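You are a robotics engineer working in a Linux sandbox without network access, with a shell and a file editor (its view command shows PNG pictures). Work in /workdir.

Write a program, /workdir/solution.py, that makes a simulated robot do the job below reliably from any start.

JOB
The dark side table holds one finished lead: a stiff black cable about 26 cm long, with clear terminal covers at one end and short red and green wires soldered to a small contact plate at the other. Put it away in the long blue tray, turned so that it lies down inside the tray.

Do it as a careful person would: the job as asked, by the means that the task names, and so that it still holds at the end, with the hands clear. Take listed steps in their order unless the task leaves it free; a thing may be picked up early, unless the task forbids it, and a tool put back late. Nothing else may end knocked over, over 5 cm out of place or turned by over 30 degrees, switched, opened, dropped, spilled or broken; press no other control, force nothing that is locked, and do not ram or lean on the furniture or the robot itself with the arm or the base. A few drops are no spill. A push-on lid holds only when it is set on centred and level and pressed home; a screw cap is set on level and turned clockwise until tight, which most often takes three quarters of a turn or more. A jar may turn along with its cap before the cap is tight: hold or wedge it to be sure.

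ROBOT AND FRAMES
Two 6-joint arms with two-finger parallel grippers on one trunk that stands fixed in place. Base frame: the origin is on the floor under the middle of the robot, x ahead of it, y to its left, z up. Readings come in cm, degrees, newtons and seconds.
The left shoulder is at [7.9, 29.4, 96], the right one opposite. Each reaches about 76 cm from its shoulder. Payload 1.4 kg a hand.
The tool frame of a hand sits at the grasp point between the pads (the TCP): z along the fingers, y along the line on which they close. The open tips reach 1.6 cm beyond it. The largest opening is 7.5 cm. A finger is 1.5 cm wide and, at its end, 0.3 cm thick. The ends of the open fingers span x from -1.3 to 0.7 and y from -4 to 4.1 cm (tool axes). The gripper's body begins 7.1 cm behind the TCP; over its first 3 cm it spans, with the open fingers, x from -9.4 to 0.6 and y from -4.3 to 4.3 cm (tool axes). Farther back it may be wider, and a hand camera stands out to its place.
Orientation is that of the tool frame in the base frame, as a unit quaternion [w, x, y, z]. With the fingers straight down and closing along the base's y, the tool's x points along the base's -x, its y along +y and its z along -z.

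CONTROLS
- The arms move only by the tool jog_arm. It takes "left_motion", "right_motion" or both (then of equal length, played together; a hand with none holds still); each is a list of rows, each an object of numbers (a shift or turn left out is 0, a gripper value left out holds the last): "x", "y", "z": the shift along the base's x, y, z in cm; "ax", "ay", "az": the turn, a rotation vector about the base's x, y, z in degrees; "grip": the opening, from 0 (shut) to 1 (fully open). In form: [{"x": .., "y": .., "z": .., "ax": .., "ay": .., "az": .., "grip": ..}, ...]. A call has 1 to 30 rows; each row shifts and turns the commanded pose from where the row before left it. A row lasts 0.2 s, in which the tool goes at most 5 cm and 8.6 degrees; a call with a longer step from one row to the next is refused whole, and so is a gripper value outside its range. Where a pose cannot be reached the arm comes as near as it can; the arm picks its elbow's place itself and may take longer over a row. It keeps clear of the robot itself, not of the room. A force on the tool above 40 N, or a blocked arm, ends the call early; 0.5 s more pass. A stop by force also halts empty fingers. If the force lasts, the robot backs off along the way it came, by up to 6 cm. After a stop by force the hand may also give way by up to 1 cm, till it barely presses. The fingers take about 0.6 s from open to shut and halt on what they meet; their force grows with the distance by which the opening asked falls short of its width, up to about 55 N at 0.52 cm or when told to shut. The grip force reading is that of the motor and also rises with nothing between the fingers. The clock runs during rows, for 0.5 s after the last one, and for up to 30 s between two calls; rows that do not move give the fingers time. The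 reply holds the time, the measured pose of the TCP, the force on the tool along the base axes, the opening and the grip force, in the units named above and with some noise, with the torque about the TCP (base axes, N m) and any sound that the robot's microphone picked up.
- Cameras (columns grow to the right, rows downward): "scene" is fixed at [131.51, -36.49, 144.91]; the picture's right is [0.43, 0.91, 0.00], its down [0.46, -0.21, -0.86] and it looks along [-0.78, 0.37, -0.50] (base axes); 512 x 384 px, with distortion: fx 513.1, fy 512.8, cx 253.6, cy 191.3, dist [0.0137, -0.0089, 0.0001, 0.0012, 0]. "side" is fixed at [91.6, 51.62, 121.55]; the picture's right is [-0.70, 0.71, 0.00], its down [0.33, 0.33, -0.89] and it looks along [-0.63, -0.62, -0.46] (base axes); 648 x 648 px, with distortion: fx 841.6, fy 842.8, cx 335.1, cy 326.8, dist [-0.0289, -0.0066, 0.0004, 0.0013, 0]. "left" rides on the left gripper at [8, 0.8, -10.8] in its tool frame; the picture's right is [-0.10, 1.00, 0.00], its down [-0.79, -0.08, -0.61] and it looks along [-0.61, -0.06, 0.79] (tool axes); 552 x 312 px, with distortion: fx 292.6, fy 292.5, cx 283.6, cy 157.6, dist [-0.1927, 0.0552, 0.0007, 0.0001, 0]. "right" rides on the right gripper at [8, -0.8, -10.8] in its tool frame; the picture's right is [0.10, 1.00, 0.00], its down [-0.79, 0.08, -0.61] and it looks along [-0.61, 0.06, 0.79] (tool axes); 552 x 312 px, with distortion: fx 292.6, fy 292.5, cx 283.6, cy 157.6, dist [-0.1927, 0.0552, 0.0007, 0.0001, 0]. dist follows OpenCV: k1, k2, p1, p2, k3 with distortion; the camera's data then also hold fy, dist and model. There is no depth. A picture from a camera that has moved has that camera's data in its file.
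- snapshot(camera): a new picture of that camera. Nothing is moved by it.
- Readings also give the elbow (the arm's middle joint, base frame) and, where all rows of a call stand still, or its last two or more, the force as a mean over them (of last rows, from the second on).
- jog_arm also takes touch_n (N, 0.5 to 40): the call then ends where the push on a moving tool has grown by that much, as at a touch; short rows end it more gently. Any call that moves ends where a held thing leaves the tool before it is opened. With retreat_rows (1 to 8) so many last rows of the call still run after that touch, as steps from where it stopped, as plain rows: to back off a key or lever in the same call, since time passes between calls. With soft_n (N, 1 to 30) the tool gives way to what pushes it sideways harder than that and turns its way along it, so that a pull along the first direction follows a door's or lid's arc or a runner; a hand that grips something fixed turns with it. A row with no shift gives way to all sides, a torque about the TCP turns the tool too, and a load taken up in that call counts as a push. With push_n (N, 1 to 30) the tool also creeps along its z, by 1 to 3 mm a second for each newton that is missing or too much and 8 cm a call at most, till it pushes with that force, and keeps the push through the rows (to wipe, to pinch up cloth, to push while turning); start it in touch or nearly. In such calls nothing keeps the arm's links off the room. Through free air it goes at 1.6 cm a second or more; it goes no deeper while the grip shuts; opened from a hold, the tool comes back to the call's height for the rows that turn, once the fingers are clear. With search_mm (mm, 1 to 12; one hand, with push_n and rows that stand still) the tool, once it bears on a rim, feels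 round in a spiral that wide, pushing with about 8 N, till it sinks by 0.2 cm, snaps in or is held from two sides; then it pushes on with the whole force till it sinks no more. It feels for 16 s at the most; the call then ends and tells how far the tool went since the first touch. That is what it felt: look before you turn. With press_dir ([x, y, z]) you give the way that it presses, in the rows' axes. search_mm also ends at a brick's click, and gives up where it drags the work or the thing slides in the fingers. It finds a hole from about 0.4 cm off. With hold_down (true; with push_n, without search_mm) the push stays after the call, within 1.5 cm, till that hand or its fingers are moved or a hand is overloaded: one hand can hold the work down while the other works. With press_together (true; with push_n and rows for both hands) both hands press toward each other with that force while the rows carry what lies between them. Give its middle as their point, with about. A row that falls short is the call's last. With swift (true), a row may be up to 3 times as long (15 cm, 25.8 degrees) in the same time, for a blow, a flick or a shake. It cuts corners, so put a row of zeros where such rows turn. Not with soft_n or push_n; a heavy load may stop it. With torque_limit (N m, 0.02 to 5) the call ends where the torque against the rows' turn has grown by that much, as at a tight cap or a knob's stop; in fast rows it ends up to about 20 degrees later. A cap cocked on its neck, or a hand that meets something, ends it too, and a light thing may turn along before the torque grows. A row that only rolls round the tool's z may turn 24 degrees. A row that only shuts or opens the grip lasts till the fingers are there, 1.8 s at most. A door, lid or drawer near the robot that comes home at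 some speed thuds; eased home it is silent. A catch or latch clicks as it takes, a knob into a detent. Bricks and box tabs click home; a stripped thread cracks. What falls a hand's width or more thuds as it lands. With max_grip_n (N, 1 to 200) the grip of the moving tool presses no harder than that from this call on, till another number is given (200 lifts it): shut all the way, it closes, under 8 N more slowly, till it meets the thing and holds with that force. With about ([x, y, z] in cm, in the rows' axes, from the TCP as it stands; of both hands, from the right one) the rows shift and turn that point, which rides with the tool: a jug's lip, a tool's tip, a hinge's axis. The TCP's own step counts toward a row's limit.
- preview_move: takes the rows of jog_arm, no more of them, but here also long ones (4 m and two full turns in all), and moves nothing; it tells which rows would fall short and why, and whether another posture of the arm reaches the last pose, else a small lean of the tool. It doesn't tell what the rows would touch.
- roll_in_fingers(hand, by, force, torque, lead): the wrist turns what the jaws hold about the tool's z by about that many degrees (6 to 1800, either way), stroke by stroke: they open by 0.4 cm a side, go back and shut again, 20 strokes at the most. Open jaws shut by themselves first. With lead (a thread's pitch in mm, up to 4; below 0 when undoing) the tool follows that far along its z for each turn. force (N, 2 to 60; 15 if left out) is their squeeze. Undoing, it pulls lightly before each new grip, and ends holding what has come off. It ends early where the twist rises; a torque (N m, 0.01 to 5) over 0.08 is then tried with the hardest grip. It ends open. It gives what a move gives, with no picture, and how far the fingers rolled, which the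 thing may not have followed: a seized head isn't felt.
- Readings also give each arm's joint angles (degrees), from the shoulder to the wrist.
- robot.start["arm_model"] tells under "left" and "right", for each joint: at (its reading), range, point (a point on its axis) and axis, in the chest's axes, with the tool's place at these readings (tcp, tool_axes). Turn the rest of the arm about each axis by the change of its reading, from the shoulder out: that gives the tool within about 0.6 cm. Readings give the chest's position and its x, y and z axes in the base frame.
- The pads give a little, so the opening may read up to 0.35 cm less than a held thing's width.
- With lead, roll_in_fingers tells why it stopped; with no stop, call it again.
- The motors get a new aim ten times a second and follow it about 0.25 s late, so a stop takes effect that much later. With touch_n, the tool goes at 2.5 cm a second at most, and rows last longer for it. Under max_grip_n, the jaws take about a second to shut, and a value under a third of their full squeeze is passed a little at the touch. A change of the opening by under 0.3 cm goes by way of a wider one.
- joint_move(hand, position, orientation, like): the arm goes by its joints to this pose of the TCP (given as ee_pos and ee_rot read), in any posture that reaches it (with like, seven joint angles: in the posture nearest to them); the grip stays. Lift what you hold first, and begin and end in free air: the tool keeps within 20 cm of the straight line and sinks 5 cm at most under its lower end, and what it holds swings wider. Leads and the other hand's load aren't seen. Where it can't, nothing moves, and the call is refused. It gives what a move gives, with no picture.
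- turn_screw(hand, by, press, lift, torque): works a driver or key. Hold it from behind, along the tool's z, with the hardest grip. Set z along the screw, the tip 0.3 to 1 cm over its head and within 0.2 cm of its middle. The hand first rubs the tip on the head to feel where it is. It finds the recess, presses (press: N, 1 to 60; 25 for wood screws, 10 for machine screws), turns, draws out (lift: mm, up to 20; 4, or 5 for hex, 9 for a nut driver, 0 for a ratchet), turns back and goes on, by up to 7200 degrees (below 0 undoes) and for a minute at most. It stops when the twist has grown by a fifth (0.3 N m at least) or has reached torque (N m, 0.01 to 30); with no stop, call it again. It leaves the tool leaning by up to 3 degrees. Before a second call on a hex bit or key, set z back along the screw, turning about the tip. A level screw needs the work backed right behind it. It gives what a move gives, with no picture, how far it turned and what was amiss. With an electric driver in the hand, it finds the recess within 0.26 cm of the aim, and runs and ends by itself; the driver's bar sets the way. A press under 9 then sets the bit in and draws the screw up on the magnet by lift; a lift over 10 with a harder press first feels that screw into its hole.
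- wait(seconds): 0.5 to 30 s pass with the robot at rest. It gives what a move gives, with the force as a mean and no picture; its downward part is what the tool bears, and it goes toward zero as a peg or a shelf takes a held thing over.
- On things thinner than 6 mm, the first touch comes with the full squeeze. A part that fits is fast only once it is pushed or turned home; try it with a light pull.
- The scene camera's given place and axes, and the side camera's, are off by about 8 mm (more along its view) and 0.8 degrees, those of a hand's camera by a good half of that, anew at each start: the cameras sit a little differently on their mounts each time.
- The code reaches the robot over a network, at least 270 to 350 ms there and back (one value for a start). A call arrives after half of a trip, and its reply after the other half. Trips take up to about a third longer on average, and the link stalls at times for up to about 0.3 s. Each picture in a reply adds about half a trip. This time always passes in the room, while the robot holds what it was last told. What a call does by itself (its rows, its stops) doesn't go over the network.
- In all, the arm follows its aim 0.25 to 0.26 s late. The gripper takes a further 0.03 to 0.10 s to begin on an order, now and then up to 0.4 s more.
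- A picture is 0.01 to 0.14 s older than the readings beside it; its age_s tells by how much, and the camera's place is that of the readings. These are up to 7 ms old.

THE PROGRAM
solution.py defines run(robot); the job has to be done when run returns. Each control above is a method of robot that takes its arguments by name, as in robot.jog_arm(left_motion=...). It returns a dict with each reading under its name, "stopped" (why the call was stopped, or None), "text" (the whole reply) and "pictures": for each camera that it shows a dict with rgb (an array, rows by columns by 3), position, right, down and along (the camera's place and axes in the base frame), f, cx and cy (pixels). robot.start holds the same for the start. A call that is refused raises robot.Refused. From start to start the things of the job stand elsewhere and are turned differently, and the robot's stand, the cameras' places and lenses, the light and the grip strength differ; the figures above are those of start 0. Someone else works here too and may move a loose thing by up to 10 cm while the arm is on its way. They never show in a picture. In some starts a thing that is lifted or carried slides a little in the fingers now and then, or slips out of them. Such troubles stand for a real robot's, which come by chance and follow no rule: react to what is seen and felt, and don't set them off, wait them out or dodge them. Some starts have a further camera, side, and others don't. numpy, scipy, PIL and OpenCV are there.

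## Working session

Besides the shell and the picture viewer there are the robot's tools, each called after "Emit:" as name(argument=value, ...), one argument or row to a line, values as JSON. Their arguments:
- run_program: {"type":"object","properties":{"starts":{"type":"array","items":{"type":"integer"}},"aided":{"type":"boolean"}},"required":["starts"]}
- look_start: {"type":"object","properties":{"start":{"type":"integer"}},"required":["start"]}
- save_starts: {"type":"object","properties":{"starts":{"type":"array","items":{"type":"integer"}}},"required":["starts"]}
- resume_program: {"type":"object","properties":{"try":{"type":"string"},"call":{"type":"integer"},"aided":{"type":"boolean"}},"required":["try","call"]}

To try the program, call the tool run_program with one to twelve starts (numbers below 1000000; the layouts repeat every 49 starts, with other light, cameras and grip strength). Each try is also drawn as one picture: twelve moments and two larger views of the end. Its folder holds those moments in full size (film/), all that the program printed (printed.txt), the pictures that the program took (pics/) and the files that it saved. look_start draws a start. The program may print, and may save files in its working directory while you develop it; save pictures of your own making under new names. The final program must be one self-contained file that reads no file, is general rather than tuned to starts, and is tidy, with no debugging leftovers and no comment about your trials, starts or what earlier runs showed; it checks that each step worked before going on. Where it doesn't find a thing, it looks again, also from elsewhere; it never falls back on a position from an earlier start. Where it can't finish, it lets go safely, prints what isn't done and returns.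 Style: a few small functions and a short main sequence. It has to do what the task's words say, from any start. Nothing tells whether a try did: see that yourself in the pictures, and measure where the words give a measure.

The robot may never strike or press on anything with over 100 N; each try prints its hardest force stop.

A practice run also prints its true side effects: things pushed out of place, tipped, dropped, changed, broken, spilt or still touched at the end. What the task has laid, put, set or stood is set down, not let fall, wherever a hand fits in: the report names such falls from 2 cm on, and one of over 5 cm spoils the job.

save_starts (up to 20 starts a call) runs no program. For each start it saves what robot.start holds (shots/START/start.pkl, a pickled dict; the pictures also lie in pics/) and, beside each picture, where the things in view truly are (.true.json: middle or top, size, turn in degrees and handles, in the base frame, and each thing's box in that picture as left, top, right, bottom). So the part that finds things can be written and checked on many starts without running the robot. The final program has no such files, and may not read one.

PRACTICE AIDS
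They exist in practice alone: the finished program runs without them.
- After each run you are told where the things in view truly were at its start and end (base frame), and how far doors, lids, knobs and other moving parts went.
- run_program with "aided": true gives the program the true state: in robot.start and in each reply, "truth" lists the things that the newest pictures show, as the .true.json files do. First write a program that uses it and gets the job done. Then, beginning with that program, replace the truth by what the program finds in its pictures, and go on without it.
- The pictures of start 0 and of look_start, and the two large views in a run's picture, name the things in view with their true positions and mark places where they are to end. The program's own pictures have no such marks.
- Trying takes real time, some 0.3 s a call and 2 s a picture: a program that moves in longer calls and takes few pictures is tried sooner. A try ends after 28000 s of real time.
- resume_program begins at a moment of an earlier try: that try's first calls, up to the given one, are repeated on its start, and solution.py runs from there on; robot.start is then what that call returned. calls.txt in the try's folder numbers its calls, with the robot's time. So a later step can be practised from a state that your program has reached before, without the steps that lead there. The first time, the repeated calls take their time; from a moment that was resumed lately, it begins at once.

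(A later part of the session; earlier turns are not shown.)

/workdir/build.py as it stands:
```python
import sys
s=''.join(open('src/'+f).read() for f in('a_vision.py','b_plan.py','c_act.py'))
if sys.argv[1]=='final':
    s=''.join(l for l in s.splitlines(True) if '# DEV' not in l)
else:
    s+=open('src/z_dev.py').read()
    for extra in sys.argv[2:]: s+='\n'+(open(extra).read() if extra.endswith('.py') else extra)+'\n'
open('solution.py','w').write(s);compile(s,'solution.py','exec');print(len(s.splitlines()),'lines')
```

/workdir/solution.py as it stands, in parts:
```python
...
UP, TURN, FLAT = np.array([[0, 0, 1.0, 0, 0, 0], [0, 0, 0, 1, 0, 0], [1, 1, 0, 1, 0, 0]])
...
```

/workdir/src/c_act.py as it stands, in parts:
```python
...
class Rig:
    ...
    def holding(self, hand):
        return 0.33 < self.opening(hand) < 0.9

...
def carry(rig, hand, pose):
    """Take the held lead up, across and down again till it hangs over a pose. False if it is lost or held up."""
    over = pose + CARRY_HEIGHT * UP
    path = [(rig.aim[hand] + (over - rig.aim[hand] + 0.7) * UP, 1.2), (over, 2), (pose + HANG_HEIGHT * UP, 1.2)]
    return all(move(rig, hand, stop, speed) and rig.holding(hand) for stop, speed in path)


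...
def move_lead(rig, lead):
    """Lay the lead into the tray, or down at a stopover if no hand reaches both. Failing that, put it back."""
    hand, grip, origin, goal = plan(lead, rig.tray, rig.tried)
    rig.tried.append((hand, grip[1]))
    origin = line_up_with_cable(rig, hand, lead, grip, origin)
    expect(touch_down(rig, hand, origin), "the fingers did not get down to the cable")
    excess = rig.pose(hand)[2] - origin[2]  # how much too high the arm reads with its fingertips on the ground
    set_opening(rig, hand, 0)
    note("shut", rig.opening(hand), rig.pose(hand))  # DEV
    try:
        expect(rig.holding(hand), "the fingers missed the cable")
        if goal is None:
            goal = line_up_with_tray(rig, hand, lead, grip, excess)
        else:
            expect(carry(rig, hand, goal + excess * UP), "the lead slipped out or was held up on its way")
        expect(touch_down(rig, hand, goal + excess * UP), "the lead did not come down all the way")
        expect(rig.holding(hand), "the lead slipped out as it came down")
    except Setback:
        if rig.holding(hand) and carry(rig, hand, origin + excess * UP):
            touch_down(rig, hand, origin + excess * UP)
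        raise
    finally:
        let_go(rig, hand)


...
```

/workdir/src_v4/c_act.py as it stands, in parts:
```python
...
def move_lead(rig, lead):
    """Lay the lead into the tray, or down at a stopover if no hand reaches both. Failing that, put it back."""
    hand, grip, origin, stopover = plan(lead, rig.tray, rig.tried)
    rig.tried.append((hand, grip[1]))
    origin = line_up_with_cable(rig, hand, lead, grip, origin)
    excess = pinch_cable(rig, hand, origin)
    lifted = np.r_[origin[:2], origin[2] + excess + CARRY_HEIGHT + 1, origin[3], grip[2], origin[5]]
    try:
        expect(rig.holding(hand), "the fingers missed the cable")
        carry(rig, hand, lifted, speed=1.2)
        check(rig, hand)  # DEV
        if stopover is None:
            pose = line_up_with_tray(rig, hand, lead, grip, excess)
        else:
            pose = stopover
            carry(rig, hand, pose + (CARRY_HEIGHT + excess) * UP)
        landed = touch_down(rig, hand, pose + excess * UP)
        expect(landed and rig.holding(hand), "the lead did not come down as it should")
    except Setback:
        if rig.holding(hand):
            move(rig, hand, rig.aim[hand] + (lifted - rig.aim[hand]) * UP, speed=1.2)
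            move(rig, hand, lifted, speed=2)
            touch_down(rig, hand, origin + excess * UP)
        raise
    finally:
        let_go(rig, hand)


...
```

```bash
cd /workdir && python3 - <<'EOF'
c=open('src/c_act.py').read()
c=c.replace('''        if rig.holding(hand) and carry(rig, hand, origin + excess * UP):
            touch_down''','''        if rig.holding(hand):
            carry(rig, hand, origin + excess * UP)
            touch_down''')
open('src/c_act.py','w').write(c)
import numpy as np
g=np.random.default_rng(7)
hard=[3,5,16,43,45,26,6,15,37,38,47,20];rest=[int(x) for x in g.permutation([n for n in range(49) if n not in hard])]
order=hard+rest
nums=[int(49*g.integers(30,20000)+n) for n in order]
with open('final_starts.txt','w') as f:
    for i in range(0,49,12): print(nums[i:i+12],'layouts',order[i:i+12],file=f)
EOF
cat final_starts.txt; python3 build.py final; rm -rf src_v5; cp -r src src_v5; md5sum solution.py
```

```text
[505291, 950899, 457676, 792569, 898950, 807252, 617161, 433371, 504541, 262041, 487695, 372714] layouts [3, 5, 16, 43, 45, 26, 6, 15, 37, 38, 47, 20]
[243628, 973420, 12997, 96537, 189752, 949705, 678614, 864391, 197781, 706948, 363070, 479974] layouts [0, 35, 12, 7, 24, 36, 13, 31, 17, 25, 29, 19]
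[5100, 605784, 813736, 650901, 152604, 523833, 263310, 945643, 862929, 183712, 500300, 921005] layouts [4, 46, 42, 34, 18, 23, 33, 41, 39, 11, 10, 1]
[830424, 694192, 627467, 42709, 727334, 464846, 91001, 240736, 530966, 712647, 498374, 601258] layouts [21, 9, 22, 30, 27, 32, 8, 48, 2, 40, 44, 28]
[854084] layouts [14]
705 lines
e343acd63ab5ea7d226ebe369dfbd1e1  solution.py
```

Emit:
run_program(
  starts=[505291,950899,457676,792569,898950,807252,617161,433371,504541,262041,487695,372714],
)

```text
start 505291: the program ran to its end; ended at 224 s after 78 calls; force stops 0; side effects: none; picture: runs/017_start505291/film.png
truly, at the start (base frame, cm): soldered lead middle [54.1, 14.6, 77.2], turned 125.0 degrees; done tray top [61.0, -8.2, 76.4], turned 42.0 degrees; spare notched contact plate middle [45.5, -33.9, 85.7], turned -135.0 degrees; rubber grommet middle [40.5, -38.9, 85.5], turned -135.0 degrees; top left small parts cabinet drawer middle [53.2, -32.4, 87.0], slid to 0.0 (shut 0.0, open 12.5); top second small parts cabinet drawer middle [48.6, -37.0, 87.0], slid to 0.0 (shut 0.0, open 12.5); spare notched contact plate middle [48.3, -36.7, 85.7], turned -110.0 degrees; rubber grommet middle [43.4, -40.0, 85.5], turned -135.0 degrees; top third small parts cabinet drawer middle [44.0, -41.5, 87.0], slid to 0.0 (shut 0.0, open 12.5); second left small parts cabinet drawer middle [53.2, -32.4, 79.7], slid to 0.0 (shut 0.0, open 12.5); blue finished-work tray middle [61.0, -8.2, 78.0], turned 42.0 degrees; second second small parts cabinet drawer middle [48.6, -37.0, 79.7], slid to 0.0 (shut 0.0, open 12.5); rubber grommet middle [44.5, -42.8, 85.5], turned -135.0 degrees; spare notched contact plate middle [51.2, -39.5, 85.7],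 turned -85.0 degrees; sponge middle [31.8, -24.7, 63.6]; top right small parts cabinet drawer middle [39.5, -46.1, 87.0], slid to 0.0 (shut 0.0, open 12.5)
truly, at the end (base frame, cm): soldered lead middle [61.0, -6.6, 77.6], turned -143.0 degrees; done tray top [61.1, -8.0, 76.4], turned 41.0 degrees; rubber grommet middle [40.5, -38.9, 85.5], turned -135.0 degrees; rubber grommet middle [43.4, -40.0, 85.5], turned -135.0 degrees; top third small parts cabinet drawer middle [44.0, -41.5, 87.0], slid to 0.0 (shut 0.0, open 12.5); top second small parts cabinet drawer middle [48.6, -37.0, 87.0], slid to 0.0 (shut 0.0, open 12.5); top right small parts cabinet drawer middle [39.5, -46.1, 87.0], slid to 0.0 (shut 0.0, open 12.5); top left small parts cabinet drawer middle [53.2, -32.4, 87.0], slid to 0.0 (shut 0.0, open 12.5); second third small parts cabinet drawer middle [44.0, -41.5, 79.7], slid to 0.0 (shut 0.0, open 12.5); second second small parts cabinet drawer middle [48.6, -37.0, 79.7], slid to 0.0 (shut 0.0, open 12.5); second right small parts cabinet drawer middle [39.5, -46.1, 79.7], slid to 0.0 (shut 0.0, open 12.5); second left small parts cabinet drawer middle [53.2, -32.4, 79.7], slid to 0.0 (shut 0.0, open 12.5); sponge middle [31.8, -24.7, 63.6]; third third small parts cabinet drawer middle [44.0, -41.5, 72.4], slid to 0.0 (shut 0.0, open 12.5); third second small parts cabinet drawer middle [48.6, -37.0, 72.4], slid to 0.0 (shut 0.0, open 12.5); third right small parts cabinet drawer middle [39.5, -46.1, 72.4], slid to 0.0 (shut 0.0, open 12.5)
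truly, parts that move: top left small parts cabinet drawer slides from 0 (shut) to 125 (open) mm: 0 at the start, 0 to 0 on the way, 0 at the end; top second small parts cabinet drawer slides from 0 (shut) to 125 (open) mm: 0 at the start, 0 to 0 on the way, 0 at the end; top third small parts cabinet drawer slides from 0 (shut) to 125 (open) mm: 0 at the start, 0 to 0 on the way, 0 at the end; second left small parts cabinet drawer slides from 0 (shut) to 125 (open) mm: 0 at the start, 0 to 0 on the way, 0 at the end; second second small parts cabinet drawer slides from 0 (shut) to 125 (open) mm: 0 at the start, 0 to 0 on the way, 0 at the end; top right small parts cabinet drawer slides from 0 (shut) to 125 (open) mm: 0 at the start, 0 to 0 on the way, 0 at the end; second third small parts cabinet drawer slides from 0 (shut) to 125 (open) mm: 0 at the start, 0 to 0 on the way, 0 at the end; second right small parts cabinet drawer slides from 0 (shut) to 125 (open) mm: 0 at the start, 0 to 0 on the way, 0 at the end
The lead lies in the tray.

start 950899: the program ran to its end; ended at 222 s after 79 calls; force stops 0; side effects: none; picture: runs/017_start950899/film.png
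truly, at the start (base frame, cm): soldered lead middle [56.9, 10.8, 77.2], turned -21.0 degrees; done tray top [64.5, -8.3, 76.4], turned -141.0 degrees; spare notched contact plate middle [49.1, -37.4, 85.7], turned -135.0 degrees; rubber grommet middle [44.1, -42.4, 85.5], turned -135.0 degrees; sponge middle [35.4, -28.3, 63.6]; top left small parts cabinet drawer middle [56.7, -35.9, 87.0], slid to 0.0 (shut 0.0, open 12.5); top second small parts cabinet drawer middle [52.1, -40.5, 87.0], slid to 0.0 (shut 0.0, open 12.5); rubber grommet middle [46.9, -43.5, 85.5], turned -135.0 degrees; spare notched contact plate middle [51.9, -40.2, 85.7], turned -110.0 degrees; blue finished-work tray middle [64.5, -8.3, 78.0], turned -141.0 degrees
truly, at the end (base frame, cm): soldered lead middle [65.3, -8.7, 77.6], turned 31.0 degrees; done tray top [64.1, -7.9, 76.4], turned -142.0 degrees; rubber grommet middle [44.1, -42.4, 85.5], turned -135.0 degrees; top third small parts cabinet drawer middle [47.6, -45.1, 87.0], slid to 0.0 (shut 0.0, open 12.5); top second small parts cabinet drawer middle [52.1, -40.5, 87.0], slid to 0.0 (shut 0.0, open 12.5); top right small parts cabinet drawer middle [43.0, -49.6, 87.0], slid to 0.0 (shut 0.0, open 12.5); top left small parts cabinet drawer middle [56.7, -35.9, 87.0], slid to 0.0 (shut 0.0, open 12.5); second third small parts cabinet drawer middle [47.6, -45.1, 79.7], slid to 0.0 (shut 0.0, open 12.5); second second small parts cabinet drawer middle [52.1, -40.5, 79.7], slid to 0.0 (shut 0.0, open 12.5); second right small parts cabinet drawer middle [43.0, -49.6, 79.7], slid to 0.0 (shut 0.0, open 12.5); sponge middle [35.4, -28.3, 63.6]; second left small parts cabinet drawer middle [56.7, -35.9, 79.7], slid to 0.0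 (shut 0.0, open 12.5); third third small parts cabinet drawer middle [47.6, -45.1, 72.4], slid to 0.0 (shut 0.0, open 12.5); third second small parts cabinet drawer middle [52.1, -40.5, 72.4], slid to 0.0 (shut 0.0, open 12.5); third right small parts cabinet drawer middle [43.0, -49.6, 72.4], slid to 0.0 (shut 0.0, open 12.5); third left small parts cabinet drawer middle [56.7, -35.9, 72.4], slid to 0.0 (shut 0.0, open 12.5)
truly, parts that move: top left small parts cabinet drawer slides from 0 (shut) to 125 (open) mm: 0 at the start, 0 to 0 on the way, 0 at the end; top second small parts cabinet drawer slides from 0 (shut) to 125 (open) mm: 0 at the start, 0 to 0 on the way, 0 at the end; top third small parts cabinet drawer slides from 0 (shut) to 125 (open) mm: 0 at the start, 0 to 0 on the way, 0 at the end; top right small parts cabinet drawer slides from 0 (shut) to 125 (open) mm: 0 at the start, 0 to 0 on the way, 0 at the end; second third small parts cabinet drawer slides from 0 (shut) to 125 (open) mm: 0 at the start, 0 to 0 on the way, 0 at the end; second second small parts cabinet drawer slides from 0 (shut) to 125 (open) mm: 0 at the start, 0 to 0 on the way, 0 at the end; second right small parts cabinet drawer slides from 0 (shut) to 125 (open) mm: 0 at the start, 0 to 0 on the way, 0 at the end; second left small parts cabinet drawer slides from 0 (shut) to 125 (open) mm: 0 at the start, 0 to 0 on the way, 0 at the end
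The lead lies in the tray.

start 457676: the program ran to its end; ended at 233 s after 79 calls; force stops 0; side effects: none; picture: runs/017_start457676/film.png
truly, at the start (base frame, cm): soldered lead middle [50.7, 16.8, 77.1], turned -38.0 degrees; done tray top [66.1, -1.8, 76.4], turned -135.0 degrees; spare notched contact plate middle [49.1, -30.4, 85.7], turned -135.0 degrees; rubber grommet middle [44.1, -35.3, 85.5], turned -135.0 degrees; rubber grommet middle [46.9, -36.5, 85.5], turned -135.0 degrees; top second small parts cabinet drawer middle [52.1, -33.4, 87.0], slid to 0.0 (shut 0.0, open 12.5); spare notched contact plate middle [51.9, -33.2, 85.7], turned -110.0 degrees; top left small parts cabinet drawer middle [56.7, -28.9, 87.0], slid to 0.0 (shut 0.0, open 12.5); top third small parts cabinet drawer middle [47.6, -38.0, 87.0], slid to 0.0 (shut 0.0, open 12.5); sponge middle [35.4, -21.2, 63.6]; second second small parts cabinet drawer middle [52.1, -33.4, 79.7], slid to 0.0 (shut 0.0, open 12.5); rubber grommet middle [48.0, -39.3, 85.5], turned -135.0 degrees; top right small parts cabinet drawer middle [43.0, -42.6, 87.0], slid to 0.0 (shut 0.0, open 12.5); second third small parts cabinet drawer middle [47.6, -38.0, 79.7], slid to 0.0 (shut 0.0, open 12.5); spare notched contact plate middle [54.7, -36.0, 85.7], turned -85.0 degrees; second right small parts cabinet drawer middle [43.0, -42.6, 79.7], slid to 0.0 (shut 0.0, open 12.5)
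truly, at the end (base frame, cm): soldered lead middle [66.3, -3.8, 77.6], turned 42.0 degrees; done tray top [66.7, -1.6, 76.4], turned -135.0 degrees; spare notched contact plate middle [49.1, -30.4, 85.7], turned -135.0 degrees; top right small parts cabinet drawer middle [43.0, -42.6, 87.0], slid to 0.0 (shut 0.0, open 12.5); top third small parts cabinet drawer middle [47.6, -38.0, 87.0], slid to 0.0 (shut 0.0, open 12.5); top second small parts cabinet drawer middle [52.1, -33.4, 87.0], slid to 0.0 (shut 0.0, open 12.5); second right small parts cabinet drawer middle [43.0, -42.6, 79.7], slid to 0.0 (shut 0.0, open 12.5); second third small parts cabinet drawer middle [47.6, -38.0, 79.7], slid to 0.0 (shut 0.0, open 12.5); top left small parts cabinet drawer middle [56.7, -28.9, 87.0], slid to 0.0 (shut 0.0, open 12.5); second second small parts cabinet drawer middle [52.1, -33.4, 79.7], slid to 0.0 (shut 0.0, open 12.5); second left small parts cabinet drawer middle [56.7, -28.9, 79.7], slid to 0.0 (shut 0.0, open 12.5); third right small parts cabinet drawer middle [43.0, -42.6, 72.4], slid to 0.0 (shut 0.0, open 12.5); third third small parts cabinet drawer middle [47.6, -38.0, 72.4], slid to 0.0 (shut 0.0, open 12.5); sponge middle [35.4, -21.2, 63.6]; third second small parts cabinet drawer middle [52.1, -33.4, 72.4], slid to 0.0 (shut 0.0, open 12.5); third left small parts cabinet drawer middle [56.7, -28.9, 72.4], slid to 0.0 (shut 0.0, open 12.5)
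truly, parts that move: top second small parts cabinet drawer slides from 0 (shut) to 125 (open) mm: 0 at the start, 0 to 0 on the way, 0 at the end; top left small parts cabinet drawer slides from 0 (shut) to 125 (open) mm: 0 at the start, 0 to 0 on the way, 0 at the end; top third small parts cabinet drawer slides from 0 (shut) to 125 (open) mm: 0 at the start, 0 to 0 on the way, 0 at the end; second second small parts cabinet drawer slides from 0 (shut) to 125 (open) mm: 0 at the start, 0 to 0 on the way, 0 at the end; top right small parts cabinet drawer slides from 0 (shut) to 125 (open) mm: 0 at the start, 0 to 0 on the way, 0 at the end; second third small parts cabinet drawer slides from 0 (shut) to 125 (open) mm: 0 at the start, 0 to 0 on the way, 0 at the end; second right small parts cabinet drawer slides from 0 (shut) to 125 (open) mm: 0 at the start, 0 to 0 on the way, 0 at the end; third right small parts cabinet drawer slides from 0 (shut) to 125 (open) mm: 0 at the start, 0 to 0 on the way, 0 at the end
The lead lies in the tray.

start 792569: the program ran to its end; ended at 223 s after 78 calls; force stops 0; side effects: none; picture: runs/017_start792569/film.png
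truly, at the start (base frame, cm): soldered lead middle [50.1, 13.6, 77.2], turned -79.0 degrees; done tray top [62.8, -5.9, 76.4], turned 40.0 degrees; spare notched contact plate middle [45.5, -33.9, 85.7], turned -135.0 degrees; rubber grommet middle [40.5, -38.9, 85.5], turned -135.0 degrees; top left small parts cabinet drawer middle [53.2, -32.4, 87.0], slid to 0.0 (shut 0.0, open 12.5); top second small parts cabinet drawer middle [48.6, -37.0, 87.0], slid to 0.0 (shut 0.0, open 12.5); spare notched contact plate middle [48.4, -36.7, 85.7], turned -110.0 degrees; rubber grommet middle [43.4, -40.0, 85.5], turned -135.0 degrees; top third small parts cabinet drawer middle [44.1, -41.5, 87.0], slid to 0.0 (shut 0.0, open 12.5); second left small parts cabinet drawer middle [53.2, -32.4, 79.7], slid to 0.0 (shut 0.0, open 12.5); second second small parts cabinet drawer middle [48.6, -37.0, 79.7], slid to 0.0 (shut 0.0, open 12.5); sponge middle [31.8, -24.7, 63.6]; rubber grommet middle [44.5, -42.8, 85.5], turned -135.0 degrees; spare notched contact plate middle [51.2, -39.5, 85.7], turned -85.0 degrees; second third small parts cabinet drawer middle [44.1, -41.5, 79.7], slid to 0.0 (shut 0.0, open 12.5); blue finished-work tray middle [62.8, -5.9, 78.0], turned 40.0 degrees
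truly, at the end (base frame, cm): soldered lead middle [61.5, -5.0, 77.6], turned -144.0 degrees; done tray top [62.9, -5.9, 76.4], turned 40.0 degrees; rubber grommet middle [40.5, -38.9, 85.5], turned -135.0 degrees; rubber grommet middle [43.4, -40.0, 85.5], turned -135.0 degrees; top third small parts cabinet drawer middle [44.1, -41.5, 87.0], slid to 0.0 (shut 0.0, open 12.5); top right small parts cabinet drawer middle [39.5, -46.1, 87.0], slid to 0.0 (shut 0.0, open 12.5); top second small parts cabinet drawer middle [48.6, -37.0, 87.0], slid to 0.0 (shut 0.0, open 12.5); top left small parts cabinet drawer middle [53.2, -32.4, 87.0], slid to 0.0 (shut 0.0, open 12.5); second third small parts cabinet drawer middle [44.1, -41.5, 79.7], slid to 0.0 (shut 0.0, open 12.5); second right small parts cabinet drawer middle [39.5, -46.1, 79.7], slid to 0.0 (shut 0.0, open 12.5); second second small parts cabinet drawer middle [48.6, -37.0, 79.7], slid to 0.0 (shut 0.0, open 12.5); second left small parts cabinet drawer middle [53.2, -32.4, 79.7], slid to 0.0 (shut 0.0, open 12.5); third third small parts cabinet drawer middle [44.1, -41.5, 72.4], slid to 0.0 (shut 0.0, open 12.5); sponge middle [31.8, -24.7, 63.6]; third right small parts cabinet drawer middle [39.5, -46.1, 72.4], slid to 0.0 (shut 0.0, open 12.5); third second small parts cabinet drawer middle [48.6, -37.0, 72.4], slid to 0.0 (shut 0.0, open 12.5)
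truly, parts that move: top left small parts cabinet drawer slides from 0 (shut) to 125 (open) mm: 0 at the start, 0 to 0 on the way, 0 at the end; top second small parts cabinet drawer slides from 0 (shut) to 125 (open) mm: 0 at the start, 0 to 0 on the way, 0 at the end; top third small parts cabinet drawer slides from 0 (shut) to 125 (open) mm: 0 at the start, 0 to 0 on the way, 0 at the end; second left small parts cabinet drawer slides from 0 (shut) to 125 (open) mm: 0 at the start, 0 to 0 on the way, 0 at the end; second second small parts cabinet drawer slides from 0 (shut) to 125 (open) mm: 0 at the start, 0 to 0 on the way, 0 at the end; second third small parts cabinet drawer slides from 0 (shut) to 125 (open) mm: 0 at the start, 0 to 0 on the way, 0 at the end; top right small parts cabinet drawer slides from 0 (shut) to 125 (open) mm: 0 at the start, 0 to 0 on the way, 0 at the end; second right small parts cabinet drawer slides from 0 (shut) to 125 (open) mm: 0 at the start, 0 to 0 on the way, 0 at the end
The lead lies in the tray.

start 898950: the program ran to its end; ended at 232 s after 80 calls; force stops 0; side effects: none; picture: runs/017_start898950/film.png
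truly, at the start (base frame, cm): soldered lead middle [54.7, 16.0, 77.2], turned 140.0 degrees; done tray top [62.6, -5.3, 76.4], turned -135.0 degrees; spare notched contact plate middle [45.5, -33.9, 85.7], turned -135.0 degrees; rubber grommet middle [40.5, -38.9, 85.5], turned -135.0 degrees; top left small parts cabinet drawer middle [53.2, -32.4, 87.0], slid to 0.0 (shut 0.0, open 12.5); top second small parts cabinet drawer middle [48.6, -37.0, 87.0], slid to 0.0 (shut 0.0, open 12.5); spare notched contact plate middle [48.3, -36.7, 85.7], turned -110.0 degrees; rubber grommet middle [43.4, -40.0, 85.5], turned -135.0 degrees; top third small parts cabinet drawer middle [44.0, -41.5, 87.0], slid to 0.0 (shut 0.0, open 12.5); second left small parts cabinet drawer middle [53.2, -32.4, 79.7], slid to 0.0 (shut 0.0, open 12.5); sponge middle [31.8, -24.7, 63.6]; second second small parts cabinet drawer middle [48.6, -37.0, 79.7], slid to 0.0 (shut 0.0, open 12.5); spare notched contact plate middle [51.2, -39.5, 85.7], turned -85.0 degrees; second third small parts cabinet drawer middle [44.0, -41.5, 79.7], slid to 0.0 (shut 0.0, open 12.5); blue finished-work tray middle [62.6, -5.3, 78.0], turned -135.0 degrees; top right small parts cabinet drawer middle [39.5, -46.1, 87.0], slid to 0.0 (shut 0.0, open 12.5)
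truly, at the end (base frame, cm): soldered lead middle [62.6, -5.2, 77.6], turned -141.0 degrees; done tray top [62.6, -5.3, 76.4], turned -135.0 degrees; rubber grommet middle [40.5, -38.9, 85.5], turned -135.0 degrees; top third small parts cabinet drawer middle [44.0, -41.5, 87.0], slid to 0.0 (shut 0.0, open 12.5); top right small parts cabinet drawer middle [39.5, -46.1, 87.0], slid to 0.0 (shut 0.0, open 12.5); top second small parts cabinet drawer middle [48.6, -37.0, 87.0], slid to 0.0 (shut 0.0, open 12.5); top left small parts cabinet drawer middle [53.2, -32.4, 87.0], slid to 0.0 (shut 0.0, open 12.5); second third small parts cabinet drawer middle [44.0, -41.5, 79.7], slid to 0.0 (shut 0.0, open 12.5); second right small parts cabinet drawer middle [39.5, -46.1, 79.7], slid to 0.0 (shut 0.0, open 12.5); second second small parts cabinet drawer middle [48.6, -37.0, 79.7], slid to 0.0 (shut 0.0, open 12.5); second left small parts cabinet drawer middle [53.2, -32.4, 79.7], slid to 0.0 (shut 0.0, open 12.5); sponge middle [31.8, -24.7, 63.6]; third third small parts cabinet drawer middle [44.0, -41.5, 72.4], slid to 0.0 (shut 0.0, open 12.5); third right small parts cabinet drawer middle [39.5, -46.1, 72.4], slid to 0.0 (shut 0.0, open 12.5); third second small parts cabinet drawer middle [48.6, -37.0, 72.4], slid to 0.0 (shut 0.0, open 12.5); third left small parts cabinet drawer middle [53.2, -32.4, 72.4], slid to 0.0 (shut 0.0, open 12.5)
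truly, parts that move: top left small parts cabinet drawer slides from 0 (shut) to 125 (open) mm: 0 at the start, 0 to 0 on the way, 0 at the end; top second small parts cabinet drawer slides from 0 (shut) to 125 (open) mm: 0 at the start, 0 to 0 on the way, 0 at the end; top third small parts cabinet drawer slides from 0 (shut) to 125 (open) mm: 0 at the start, 0 to 0 on the way, 0 at the end; second left small parts cabinet drawer slides from 0 (shut) to 125 (open) mm: 0 at the start, 0 to 0 on the way, 0 at the end; second second small parts cabinet drawer slides from 0 (shut) to 125 (open) mm: 0 at the start, 0 to 0 on the way, 0 at the end; second third small parts cabinet drawer slides from 0 (shut) to 125 (open) mm: 0 at the start, 0 to 0 on the way, 0 at the end; top right small parts cabinet drawer slides from 0 (shut) to 125 (open) mm: 0 at the start, 0 to 0 on the way, 0 at the end; second right small parts cabinet drawer slides from 0 (shut) to 125 (open) mm: 0 at the start, 0 to 0 on the way, 0 at the end
The lead lies in the tray.

start 807252: the program ran to its end; ended at 127 s after 47 calls; force stops 0; side effects: none; picture: runs/017_start807252/film.png
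truly, at the start (base frame, cm): soldered lead middle [45.8, 10.4, 77.2], turned -86.0 degrees; done tray top [50.9, -19.0, 76.4], turned -49.0 degrees; spare notched contact plate middle [42.0, -37.4, 85.7], turned -135.0 degrees; blue finished-work tray middle [50.9, -19.0, 78.0], turned -49.0 degrees; rubber grommet middle [37.0, -42.4, 85.5], turned -135.0 degrees; top left small parts cabinet drawer middle [49.6, -35.9, 87.0], slid to 0.0 (shut 0.0, open 12.5); top second small parts cabinet drawer middle [45.1, -40.5, 87.0], slid to 0.0 (shut 0.0, open 12.5); spare notched contact plate middle [44.8, -40.3, 85.7], turned -110.0 degrees; rubber grommet middle [39.8, -43.5, 85.5], turned -135.0 degrees; top third small parts cabinet drawer middle [40.5, -45.1, 87.0], slid to 0.0 (shut 0.0, open 12.5); second left small parts cabinet drawer middle [49.6, -35.9, 79.7], slid to 0.0 (shut 0.0, open 12.5); second second small parts cabinet drawer middle [45.1, -40.5, 79.7], slid to 0.0 (shut 0.0, open 12.5); rubber grommet middle [41.0, -46.4, 85.5], turned -135.0 degrees; top right small parts cabinet drawer middle [35.9, -49.6, 87.0], slid to 0.0 (shut 0.0, open 12.5); second third small parts cabinet drawer middle [40.5, -45.1, 79.7], slid to 0.0 (shut 0.0, open 12.5); sponge middle [28.3, -28.3, 63.6]
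truly, at the end (base frame, cm): soldered lead middle [51.3, -19.0, 77.6], turned 125.0 degrees; done tray top [50.9, -19.1, 76.4], turned -49.0 degrees; spare notched contact plate middle [42.0, -37.4, 85.7], turned -135.0 degrees; rubber grommet middle [37.0, -42.4, 85.5], turned -135.0 degrees; rubber grommet middle [39.8, -43.5, 85.5], turned -135.0 degrees; top second small parts cabinet drawer middle [45.1, -40.5, 87.0], slid to 0.0 (shut 0.0, open 12.5); top third small parts cabinet drawer middle [40.5, -45.1, 87.0], slid to 0.0 (shut 0.0, open 12.5); spare notched contact plate middle [44.8, -40.3, 85.7], turned -110.0 degrees; top left small parts cabinet drawer middle [49.6, -35.9, 87.0], slid to 0.0 (shut 0.0, open 12.5); top right small parts cabinet drawer middle [35.9, -49.6, 87.0], slid to 0.0 (shut 0.0, open 12.5); second second small parts cabinet drawer middle [45.1, -40.5, 79.7], slid to 0.0 (shut 0.0, open 12.5); second third small parts cabinet drawer middle [40.5, -45.1, 79.7], slid to 0.0 (shut 0.0, open 12.5); second left small parts cabinet drawer middle [49.6, -35.9, 79.7], slid to 0.0 (shut 0.0, open 12.5); blue finished-work tray middle [50.9, -19.1, 78.0], turned -49.0 degrees; second right small parts cabinet drawer middle [35.9, -49.6, 79.7], slid to 0.0 (shut 0.0, open 12.5); sponge middle [28.3, -28.3, 63.6]
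truly, parts that move: top left small parts cabinet drawer slides from 0 (shut) to 125 (open) mm: 0 at the start, 0 to 0 on the way, 0 at the end; top second small parts cabinet drawer slides from 0 (shut) to 125 (open) mm: 0 at the start, 0 to 0 on the way, 0 at the end; top third small parts cabinet drawer slides from 0 (shut) to 125 (open) mm: 0 at the start, 0 to 0 on the way, 0 at the end; second left small parts cabinet drawer slides from 0 (shut) to 125 (open) mm: 0 at the start, 0 to 0 on the way, 0 at the end; second second small parts cabinet drawer slides from 0 (shut) to 125 (open) mm: 0 at the start, 0 to 0 on the way, 0 at the end; top right small parts cabinet drawer slides from 0 (shut) to 125 (open) mm: 0 at the start, 0 to 0 on the way, 0 at the end; second third small parts cabinet drawer slides from 0 (shut) to 125 (open) mm: 0 at the start, 0 to 0 on the way, 0 at the end; second right small parts cabinet drawer slides from 0 (shut) to 125 (open) mm: 0 at the start, 0 to 0 on the way, 0 at the end
The lead lies in the tray.

start 617161: the program ran to its end; ended at 119 s after 43 calls; force stops 0; side effects: none; picture: runs/017_start617161/film.png
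truly, at the start (base frame, cm): soldered lead middle [38.9, 5.8, 76.8], turned 159.0 degrees; done tray top [59.0, -8.8, 76.4], turned -135.0 degrees; spare notched contact plate middle [42.0, -37.4, 85.7], turned -135.0 degrees; top left small parts cabinet drawer middle [49.6, -35.9, 87.0], slid to 0.0 (shut 0.0, open 12.5); top second small parts cabinet drawer middle [45.1, -40.5, 87.0], slid to 0.0 (shut 0.0, open 12.5); spare notched contact plate middle [44.8, -40.3, 85.7], turned -110.0 degrees; second left small parts cabinet drawer middle [49.6, -35.9, 79.7], slid to 0.0 (shut 0.0, open 12.5); top third small parts cabinet drawer middle [40.5, -45.1, 87.0], slid to 0.0 (shut 0.0, open 12.5); second second small parts cabinet drawer middle [45.1, -40.5, 79.7], slid to 0.0 (shut 0.0, open 12.5); blue finished-work tray middle [59.0, -8.8, 78.0], turned -135.0 degrees; second third small parts cabinet drawer middle [40.5, -45.1, 79.7], slid to 0.0 (shut 0.0, open 12.5); third left small parts cabinet drawer middle [49.6, -35.9, 72.4], slid to 0.0 (shut 0.0, open 12.5); third second small parts cabinet drawer middle [45.1, -40.5, 72.4], slid to 0.0 (shut 0.0, open 12.5); sponge middle [28.3, -28.3, 63.6]; third third small parts cabinet drawer middle [40.5, -45.1, 72.4], slid to 0.0 (shut 0.0, open 12.5); bottom left small parts cabinet drawer middle [49.6, -35.9, 65.1], slid to 0.0 (shut 0.0, open 12.5)
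truly, at the end (base frame, cm): soldered lead middle [57.5, -8.2, 77.6], turned -142.0 degrees; done tray top [59.4, -8.6, 76.4], turned -135.0 degrees; spare notched contact plate middle [42.0, -37.4, 85.7], turned -135.0 degrees; rubber grommet middle [37.0, -42.4, 85.5], turned -135.0 degrees; rubber grommet middle [39.8, -43.5, 85.5], turned -135.0 degrees; top second small parts cabinet drawer middle [45.1, -40.5, 87.0], slid to 0.0 (shut 0.0, open 12.5); top third small parts cabinet drawer middle [40.5, -45.1, 87.0], slid to 0.0 (shut 0.0, open 12.5); top left small parts cabinet drawer middle [49.6, -35.9, 87.0], slid to 0.0 (shut 0.0, open 12.5); top right small parts cabinet drawer middle [35.9, -49.6, 87.0], slid to 0.0 (shut 0.0, open 12.5); second second small parts cabinet drawer middle [45.1, -40.5, 79.7], slid to 0.0 (shut 0.0, open 12.5); second third small parts cabinet drawer middle [40.5, -45.1, 79.7], slid to 0.0 (shut 0.0, open 12.5); second left small parts cabinet drawer middle [49.6, -35.9, 79.7], slid to 0.0 (shut 0.0, open 12.5); second right small parts cabinet drawer middle [35.9, -49.6, 79.7], slid to 0.0 (shut 0.0, open 12.5); sponge middle [28.3, -28.3, 63.6]; third second small parts cabinet drawer middle [45.1, -40.5, 72.4], slid to 0.0 (shut 0.0, open 12.5); third third small parts cabinet drawer middle [40.5, -45.1, 72.4], slid to 0.0 (shut 0.0, open 12.5)
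truly, parts that move: top left small parts cabinet drawer slides from 0 (shut) to 125 (open) mm: 0 at the start, 0 to 0 on the way, 0 at the end; top second small parts cabinet drawer slides from 0 (shut) to 125 (open) mm: 0 at the start, 0 to 0 on the way, 0 at the end; second left small parts cabinet drawer slides from 0 (shut) to 125 (open) mm: 0 at the start, 0 to 0 on the way, 0 at the end; top third small parts cabinet drawer slides from 0 (shut) to 125 (open) mm: 0 at the start, 0 to 0 on the way, 0 at the end; second second small parts cabinet drawer slides from 0 (shut) to 125 (open) mm: 0 at the start, 0 to 0 on the way, 0 at the end; second third small parts cabinet drawer slides from 0 (shut) to 125 (open) mm: 0 at the start, 0 to 0 on the way, 0 at the end; third left small parts cabinet drawer slides from 0 (shut) to 125 (open) mm: 0 at the start, 0 to 0 on the way, 0 at the end; third second small parts cabinet drawer slides from 0 (shut) to 125 (open) mm: 0 at the start, 0 to 0 on the way, 0 at the end
The lead lies in the tray.

start 433371: the program ran to its end; ended at 120 s after 43 calls; force stops 0; side effects: none; picture: runs/017_start433371/film.png
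truly, at the start (base frame, cm): soldered lead middle [35.8, 10.3, 76.8], turned -167.0 degrees; done tray top [57.3, -10.2, 76.4], turned -128.0 degrees; spare notched contact plate middle [42.0, -37.4, 85.7], turned -135.0 degrees; rubber grommet middle [37.0, -42.4, 85.5], turned -135.0 degrees; top left small parts cabinet drawer middle [49.6, -35.9, 87.0], slid to 0.0 (shut 0.0, open 12.5); top second small parts cabinet drawer middle [45.1, -40.5, 87.0], slid to 0.0 (shut 0.0, open 12.5); spare notched contact plate middle [44.8, -40.2, 85.7], turned -110.0 degrees; blue finished-work tray middle [57.3, -10.2, 78.0], turned -128.0 degrees; rubber grommet middle [39.8, -43.5, 85.5], turned -135.0 degrees; top third small parts cabinet drawer middle [40.5, -45.1, 87.0], slid to 0.0 (shut 0.0, open 12.5); second left small parts cabinet drawer middle [49.6, -35.9, 79.7], slid to 0.0 (shut 0.0, open 12.5); second second small parts cabinet drawer middle [45.1, -40.5, 79.7], slid to 0.0 (shut 0.0, open 12.5); sponge middle [28.3, -28.3, 63.6]; rubber grommet middle [41.0, -46.4, 85.5], turned -135.0 degrees; top right small parts cabinet drawer middle [36.0, -49.6, 87.0], slid to 0.0 (shut 0.0, open 12.5); second third small parts cabinet drawer middle [40.5, -45.1, 79.7], slid to 0.0 (shut 0.0, open 12.5)
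truly, at the end (base frame, cm): soldered lead middle [57.1, -10.4, 77.6], turned -136.0 degrees; done tray top [57.3, -10.2, 76.4], turned -128.0 degrees; rubber grommet middle [37.0, -42.4, 85.5], turned -135.0 degrees; rubber grommet middle [39.8, -43.5, 85.5], turned -135.0 degrees; top second small parts cabinet drawer middle [45.1, -40.5, 87.0], slid to 0.0 (shut 0.0, open 12.5); top third small parts cabinet drawer middle [40.5, -45.1, 87.0], slid to 0.0 (shut 0.0, open 12.5); top left small parts cabinet drawer middle [49.6, -35.9, 87.0], slid to 0.0 (shut 0.0, open 12.5); top right small parts cabinet drawer middle [36.0, -49.6, 87.0], slid to 0.0 (shut 0.0, open 12.5); second second small parts cabinet drawer middle [45.1, -40.5, 79.7], slid to 0.0 (shut 0.0, open 12.5); second third small parts cabinet drawer middle [40.5, -45.1, 79.7], slid to 0.0 (shut 0.0, open 12.5); second left small parts cabinet drawer middle [49.6, -35.9, 79.7], slid to 0.0 (shut 0.0, open 12.5); second right small parts cabinet drawer middle [36.0, -49.6, 79.7], slid to 0.0 (shut 0.0, open 12.5); sponge middle [28.3, -28.3, 63.6]; third second small parts cabinet drawer middle [45.1, -40.5, 72.4], slid to 0.0 (shut 0.0, open 12.5); third third small parts cabinet drawer middle [40.5, -45.1, 72.4], slid to 0.0 (shut 0.0, open 12.5); third left small parts cabinet drawer middle [49.6, -35.9, 72.4], slid to 0.0 (shut 0.0, open 12.5)
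truly, parts that move: top left small parts cabinet drawer slides from 0 (shut) to 125 (open) mm: 0 at the start, 0 to 0 on the way, 0 at the end; top second small parts cabinet drawer slides from 0 (shut) to 125 (open) mm: 0 at the start, 0 to 0 on the way, 0 at the end; top third small parts cabinet drawer slides from 0 (shut) to 125 (open) mm: 0 at the start, 0 to 0 on the way, 0 at the end; second left small parts cabinet drawer slides from 0 (shut) to 125 (open) mm: 0 at the start, 0 to 0 on the way, 0 at the end; second second small parts cabinet drawer slides from 0 (shut) to 125 (open) mm: 0 at the start, 0 to 0 on the way, 0 at the end; top right small parts cabinet drawer slides from 0 (shut) to 125 (open) mm: 0 at the start, 0 to 0 on the way, 0 at the end; second third small parts cabinet drawer slides from 0 (shut) to 125 (open) mm: 0 at the start, 0 to 0 on the way, 0 at the end; second right small parts cabinet drawer slides from 0 (shut) to 125 (open) mm: 0 at the start, 0 to 0 on the way, 0 at the end
The lead lies in the tray.

start 504541: the program ran to its end; ended at 131 s after 47 calls; force stops 0; side effects: none; picture: runs/017_start504541/film.png
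truly, at the start (base frame, cm): soldered lead middle [38.0, 16.4, 76.8], turned -151.0 degrees; done tray top [49.1, 0.9, 76.4], turned -151.0 degrees; blue finished-work tray middle [49.1, 0.9, 78.0], turned -151.0 degrees; spare notched contact plate middle [42.0, -37.4, 85.7], turned -135.0 degrees; top left small parts cabinet drawer middle [49.6, -35.9, 87.0], slid to 0.0 (shut 0.0, open 12.5); rubber grommet middle [37.0, -42.4, 85.5], turned -135.0 degrees; top second small parts cabinet drawer middle [45.1, -40.5, 87.0], slid to 0.0 (shut 0.0, open 12.5); spare notched contact plate middle [44.8, -40.2, 85.7], turned -110.0 degrees; rubber grommet middle [39.8, -43.5, 85.5], turned -135.0 degrees; sponge middle [28.3, -28.3, 63.6]; second left small parts cabinet drawer middle [49.6, -35.9, 79.7], slid to 0.0 (shut 0.0, open 12.5); top third small parts cabinet drawer middle [40.5, -45.1, 87.0], slid to 0.0 (shut 0.0, open 12.5); second second small parts cabinet drawer middle [45.1, -40.5, 79.7], slid to 0.0 (shut 0.0, open 12.5); spare notched contact plate middle [47.6, -43.1, 85.7], turned -85.0 degrees; second third small parts cabinet drawer middle [40.5, -45.1, 79.7], slid to 0.0 (shut 0.0, open 12.5); top right small parts cabinet drawer middle [36.0, -49.6, 87.0], slid to 0.0 (shut 0.0, open 12.5)
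truly, at the end (base frame, cm): soldered lead middle [48.8, 1.4, 77.6], turned -158.0 degrees; done tray top [49.0, 0.8, 76.4], turned -151.0 degrees; rubber grommet middle [37.0, -42.4, 85.5], turned -135.0 degrees; rubber grommet middle [39.8, -43.5, 85.5], turned -135.0 degrees; top second small parts cabinet drawer middle [45.1, -40.5, 87.0], slid to 0.0 (shut 0.0, open 12.5); top third small parts cabinet drawer middle [40.5, -45.1, 87.0], slid to 0.0 (shut 0.0, open 12.5); top left small parts cabinet drawer middle [49.6, -35.9, 87.0], slid to 0.0 (shut 0.0, open 12.5); top right small parts cabinet drawer middle [36.0, -49.6, 87.0], slid to 0.0 (shut 0.0, open 12.5); second second small parts cabinet drawer middle [45.1, -40.5, 79.7], slid to 0.0 (shut 0.0, open 12.5); second third small parts cabinet drawer middle [40.5, -45.1, 79.7], slid to 0.0 (shut 0.0, open 12.5); second left small parts cabinet drawer middle [49.6, -35.9, 79.7], slid to 0.0 (shut 0.0, open 12.5); second right small parts cabinet drawer middle [36.0, -49.6, 79.7], slid to 0.0 (shut 0.0, open 12.5); third second small parts cabinet drawer middle [45.1, -40.5, 72.4], slid to 0.0 (shut 0.0, open 12.5); sponge middle [28.3, -28.3, 63.6]; third third small parts cabinet drawer middle [40.5, -45.1, 72.4], slid to 0.0 (shut 0.0, open 12.5); third left small parts cabinet drawer middle [49.6, -35.9, 72.4], slid to 0.0 (shut 0.0, open 12.5)
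truly, parts that move: top left small parts cabinet drawer slides from 0 (shut) to 125 (open) mm: 0 at the start, 0 to 0 on the way, 0 at the end; top second small parts cabinet drawer slides from 0 (shut) to 125 (open) mm: 0 at the start, 0 to 0 on the way, 0 at the end; second left small parts cabinet drawer slides from 0 (shut) to 125 (open) mm: 0 at the start, 0 to 0 on the way, 0 at the end; top third small parts cabinet drawer slides from 0 (shut) to 125 (open) mm: 0 at the start, 0 to 0 on the way, 0 at the end; second second small parts cabinet drawer slides from 0 (shut) to 125 (open) mm: 0 at the start, 0 to 0 on the way, 0 at the end; second third small parts cabinet drawer slides from 0 (shut) to 125 (open) mm: 0 at the start, 0 to 0 on the way, 0 at the end; top right small parts cabinet drawer slides from 0 (shut) to 125 (open) mm: 0 at the start, 0 to 0 on the way, 0 at the end; second right small parts cabinet drawer slides from 0 (shut) to 125 (open) mm: 0 at the start, 0 to 0 on the way, 0 at the end
The lead lies in the tray.

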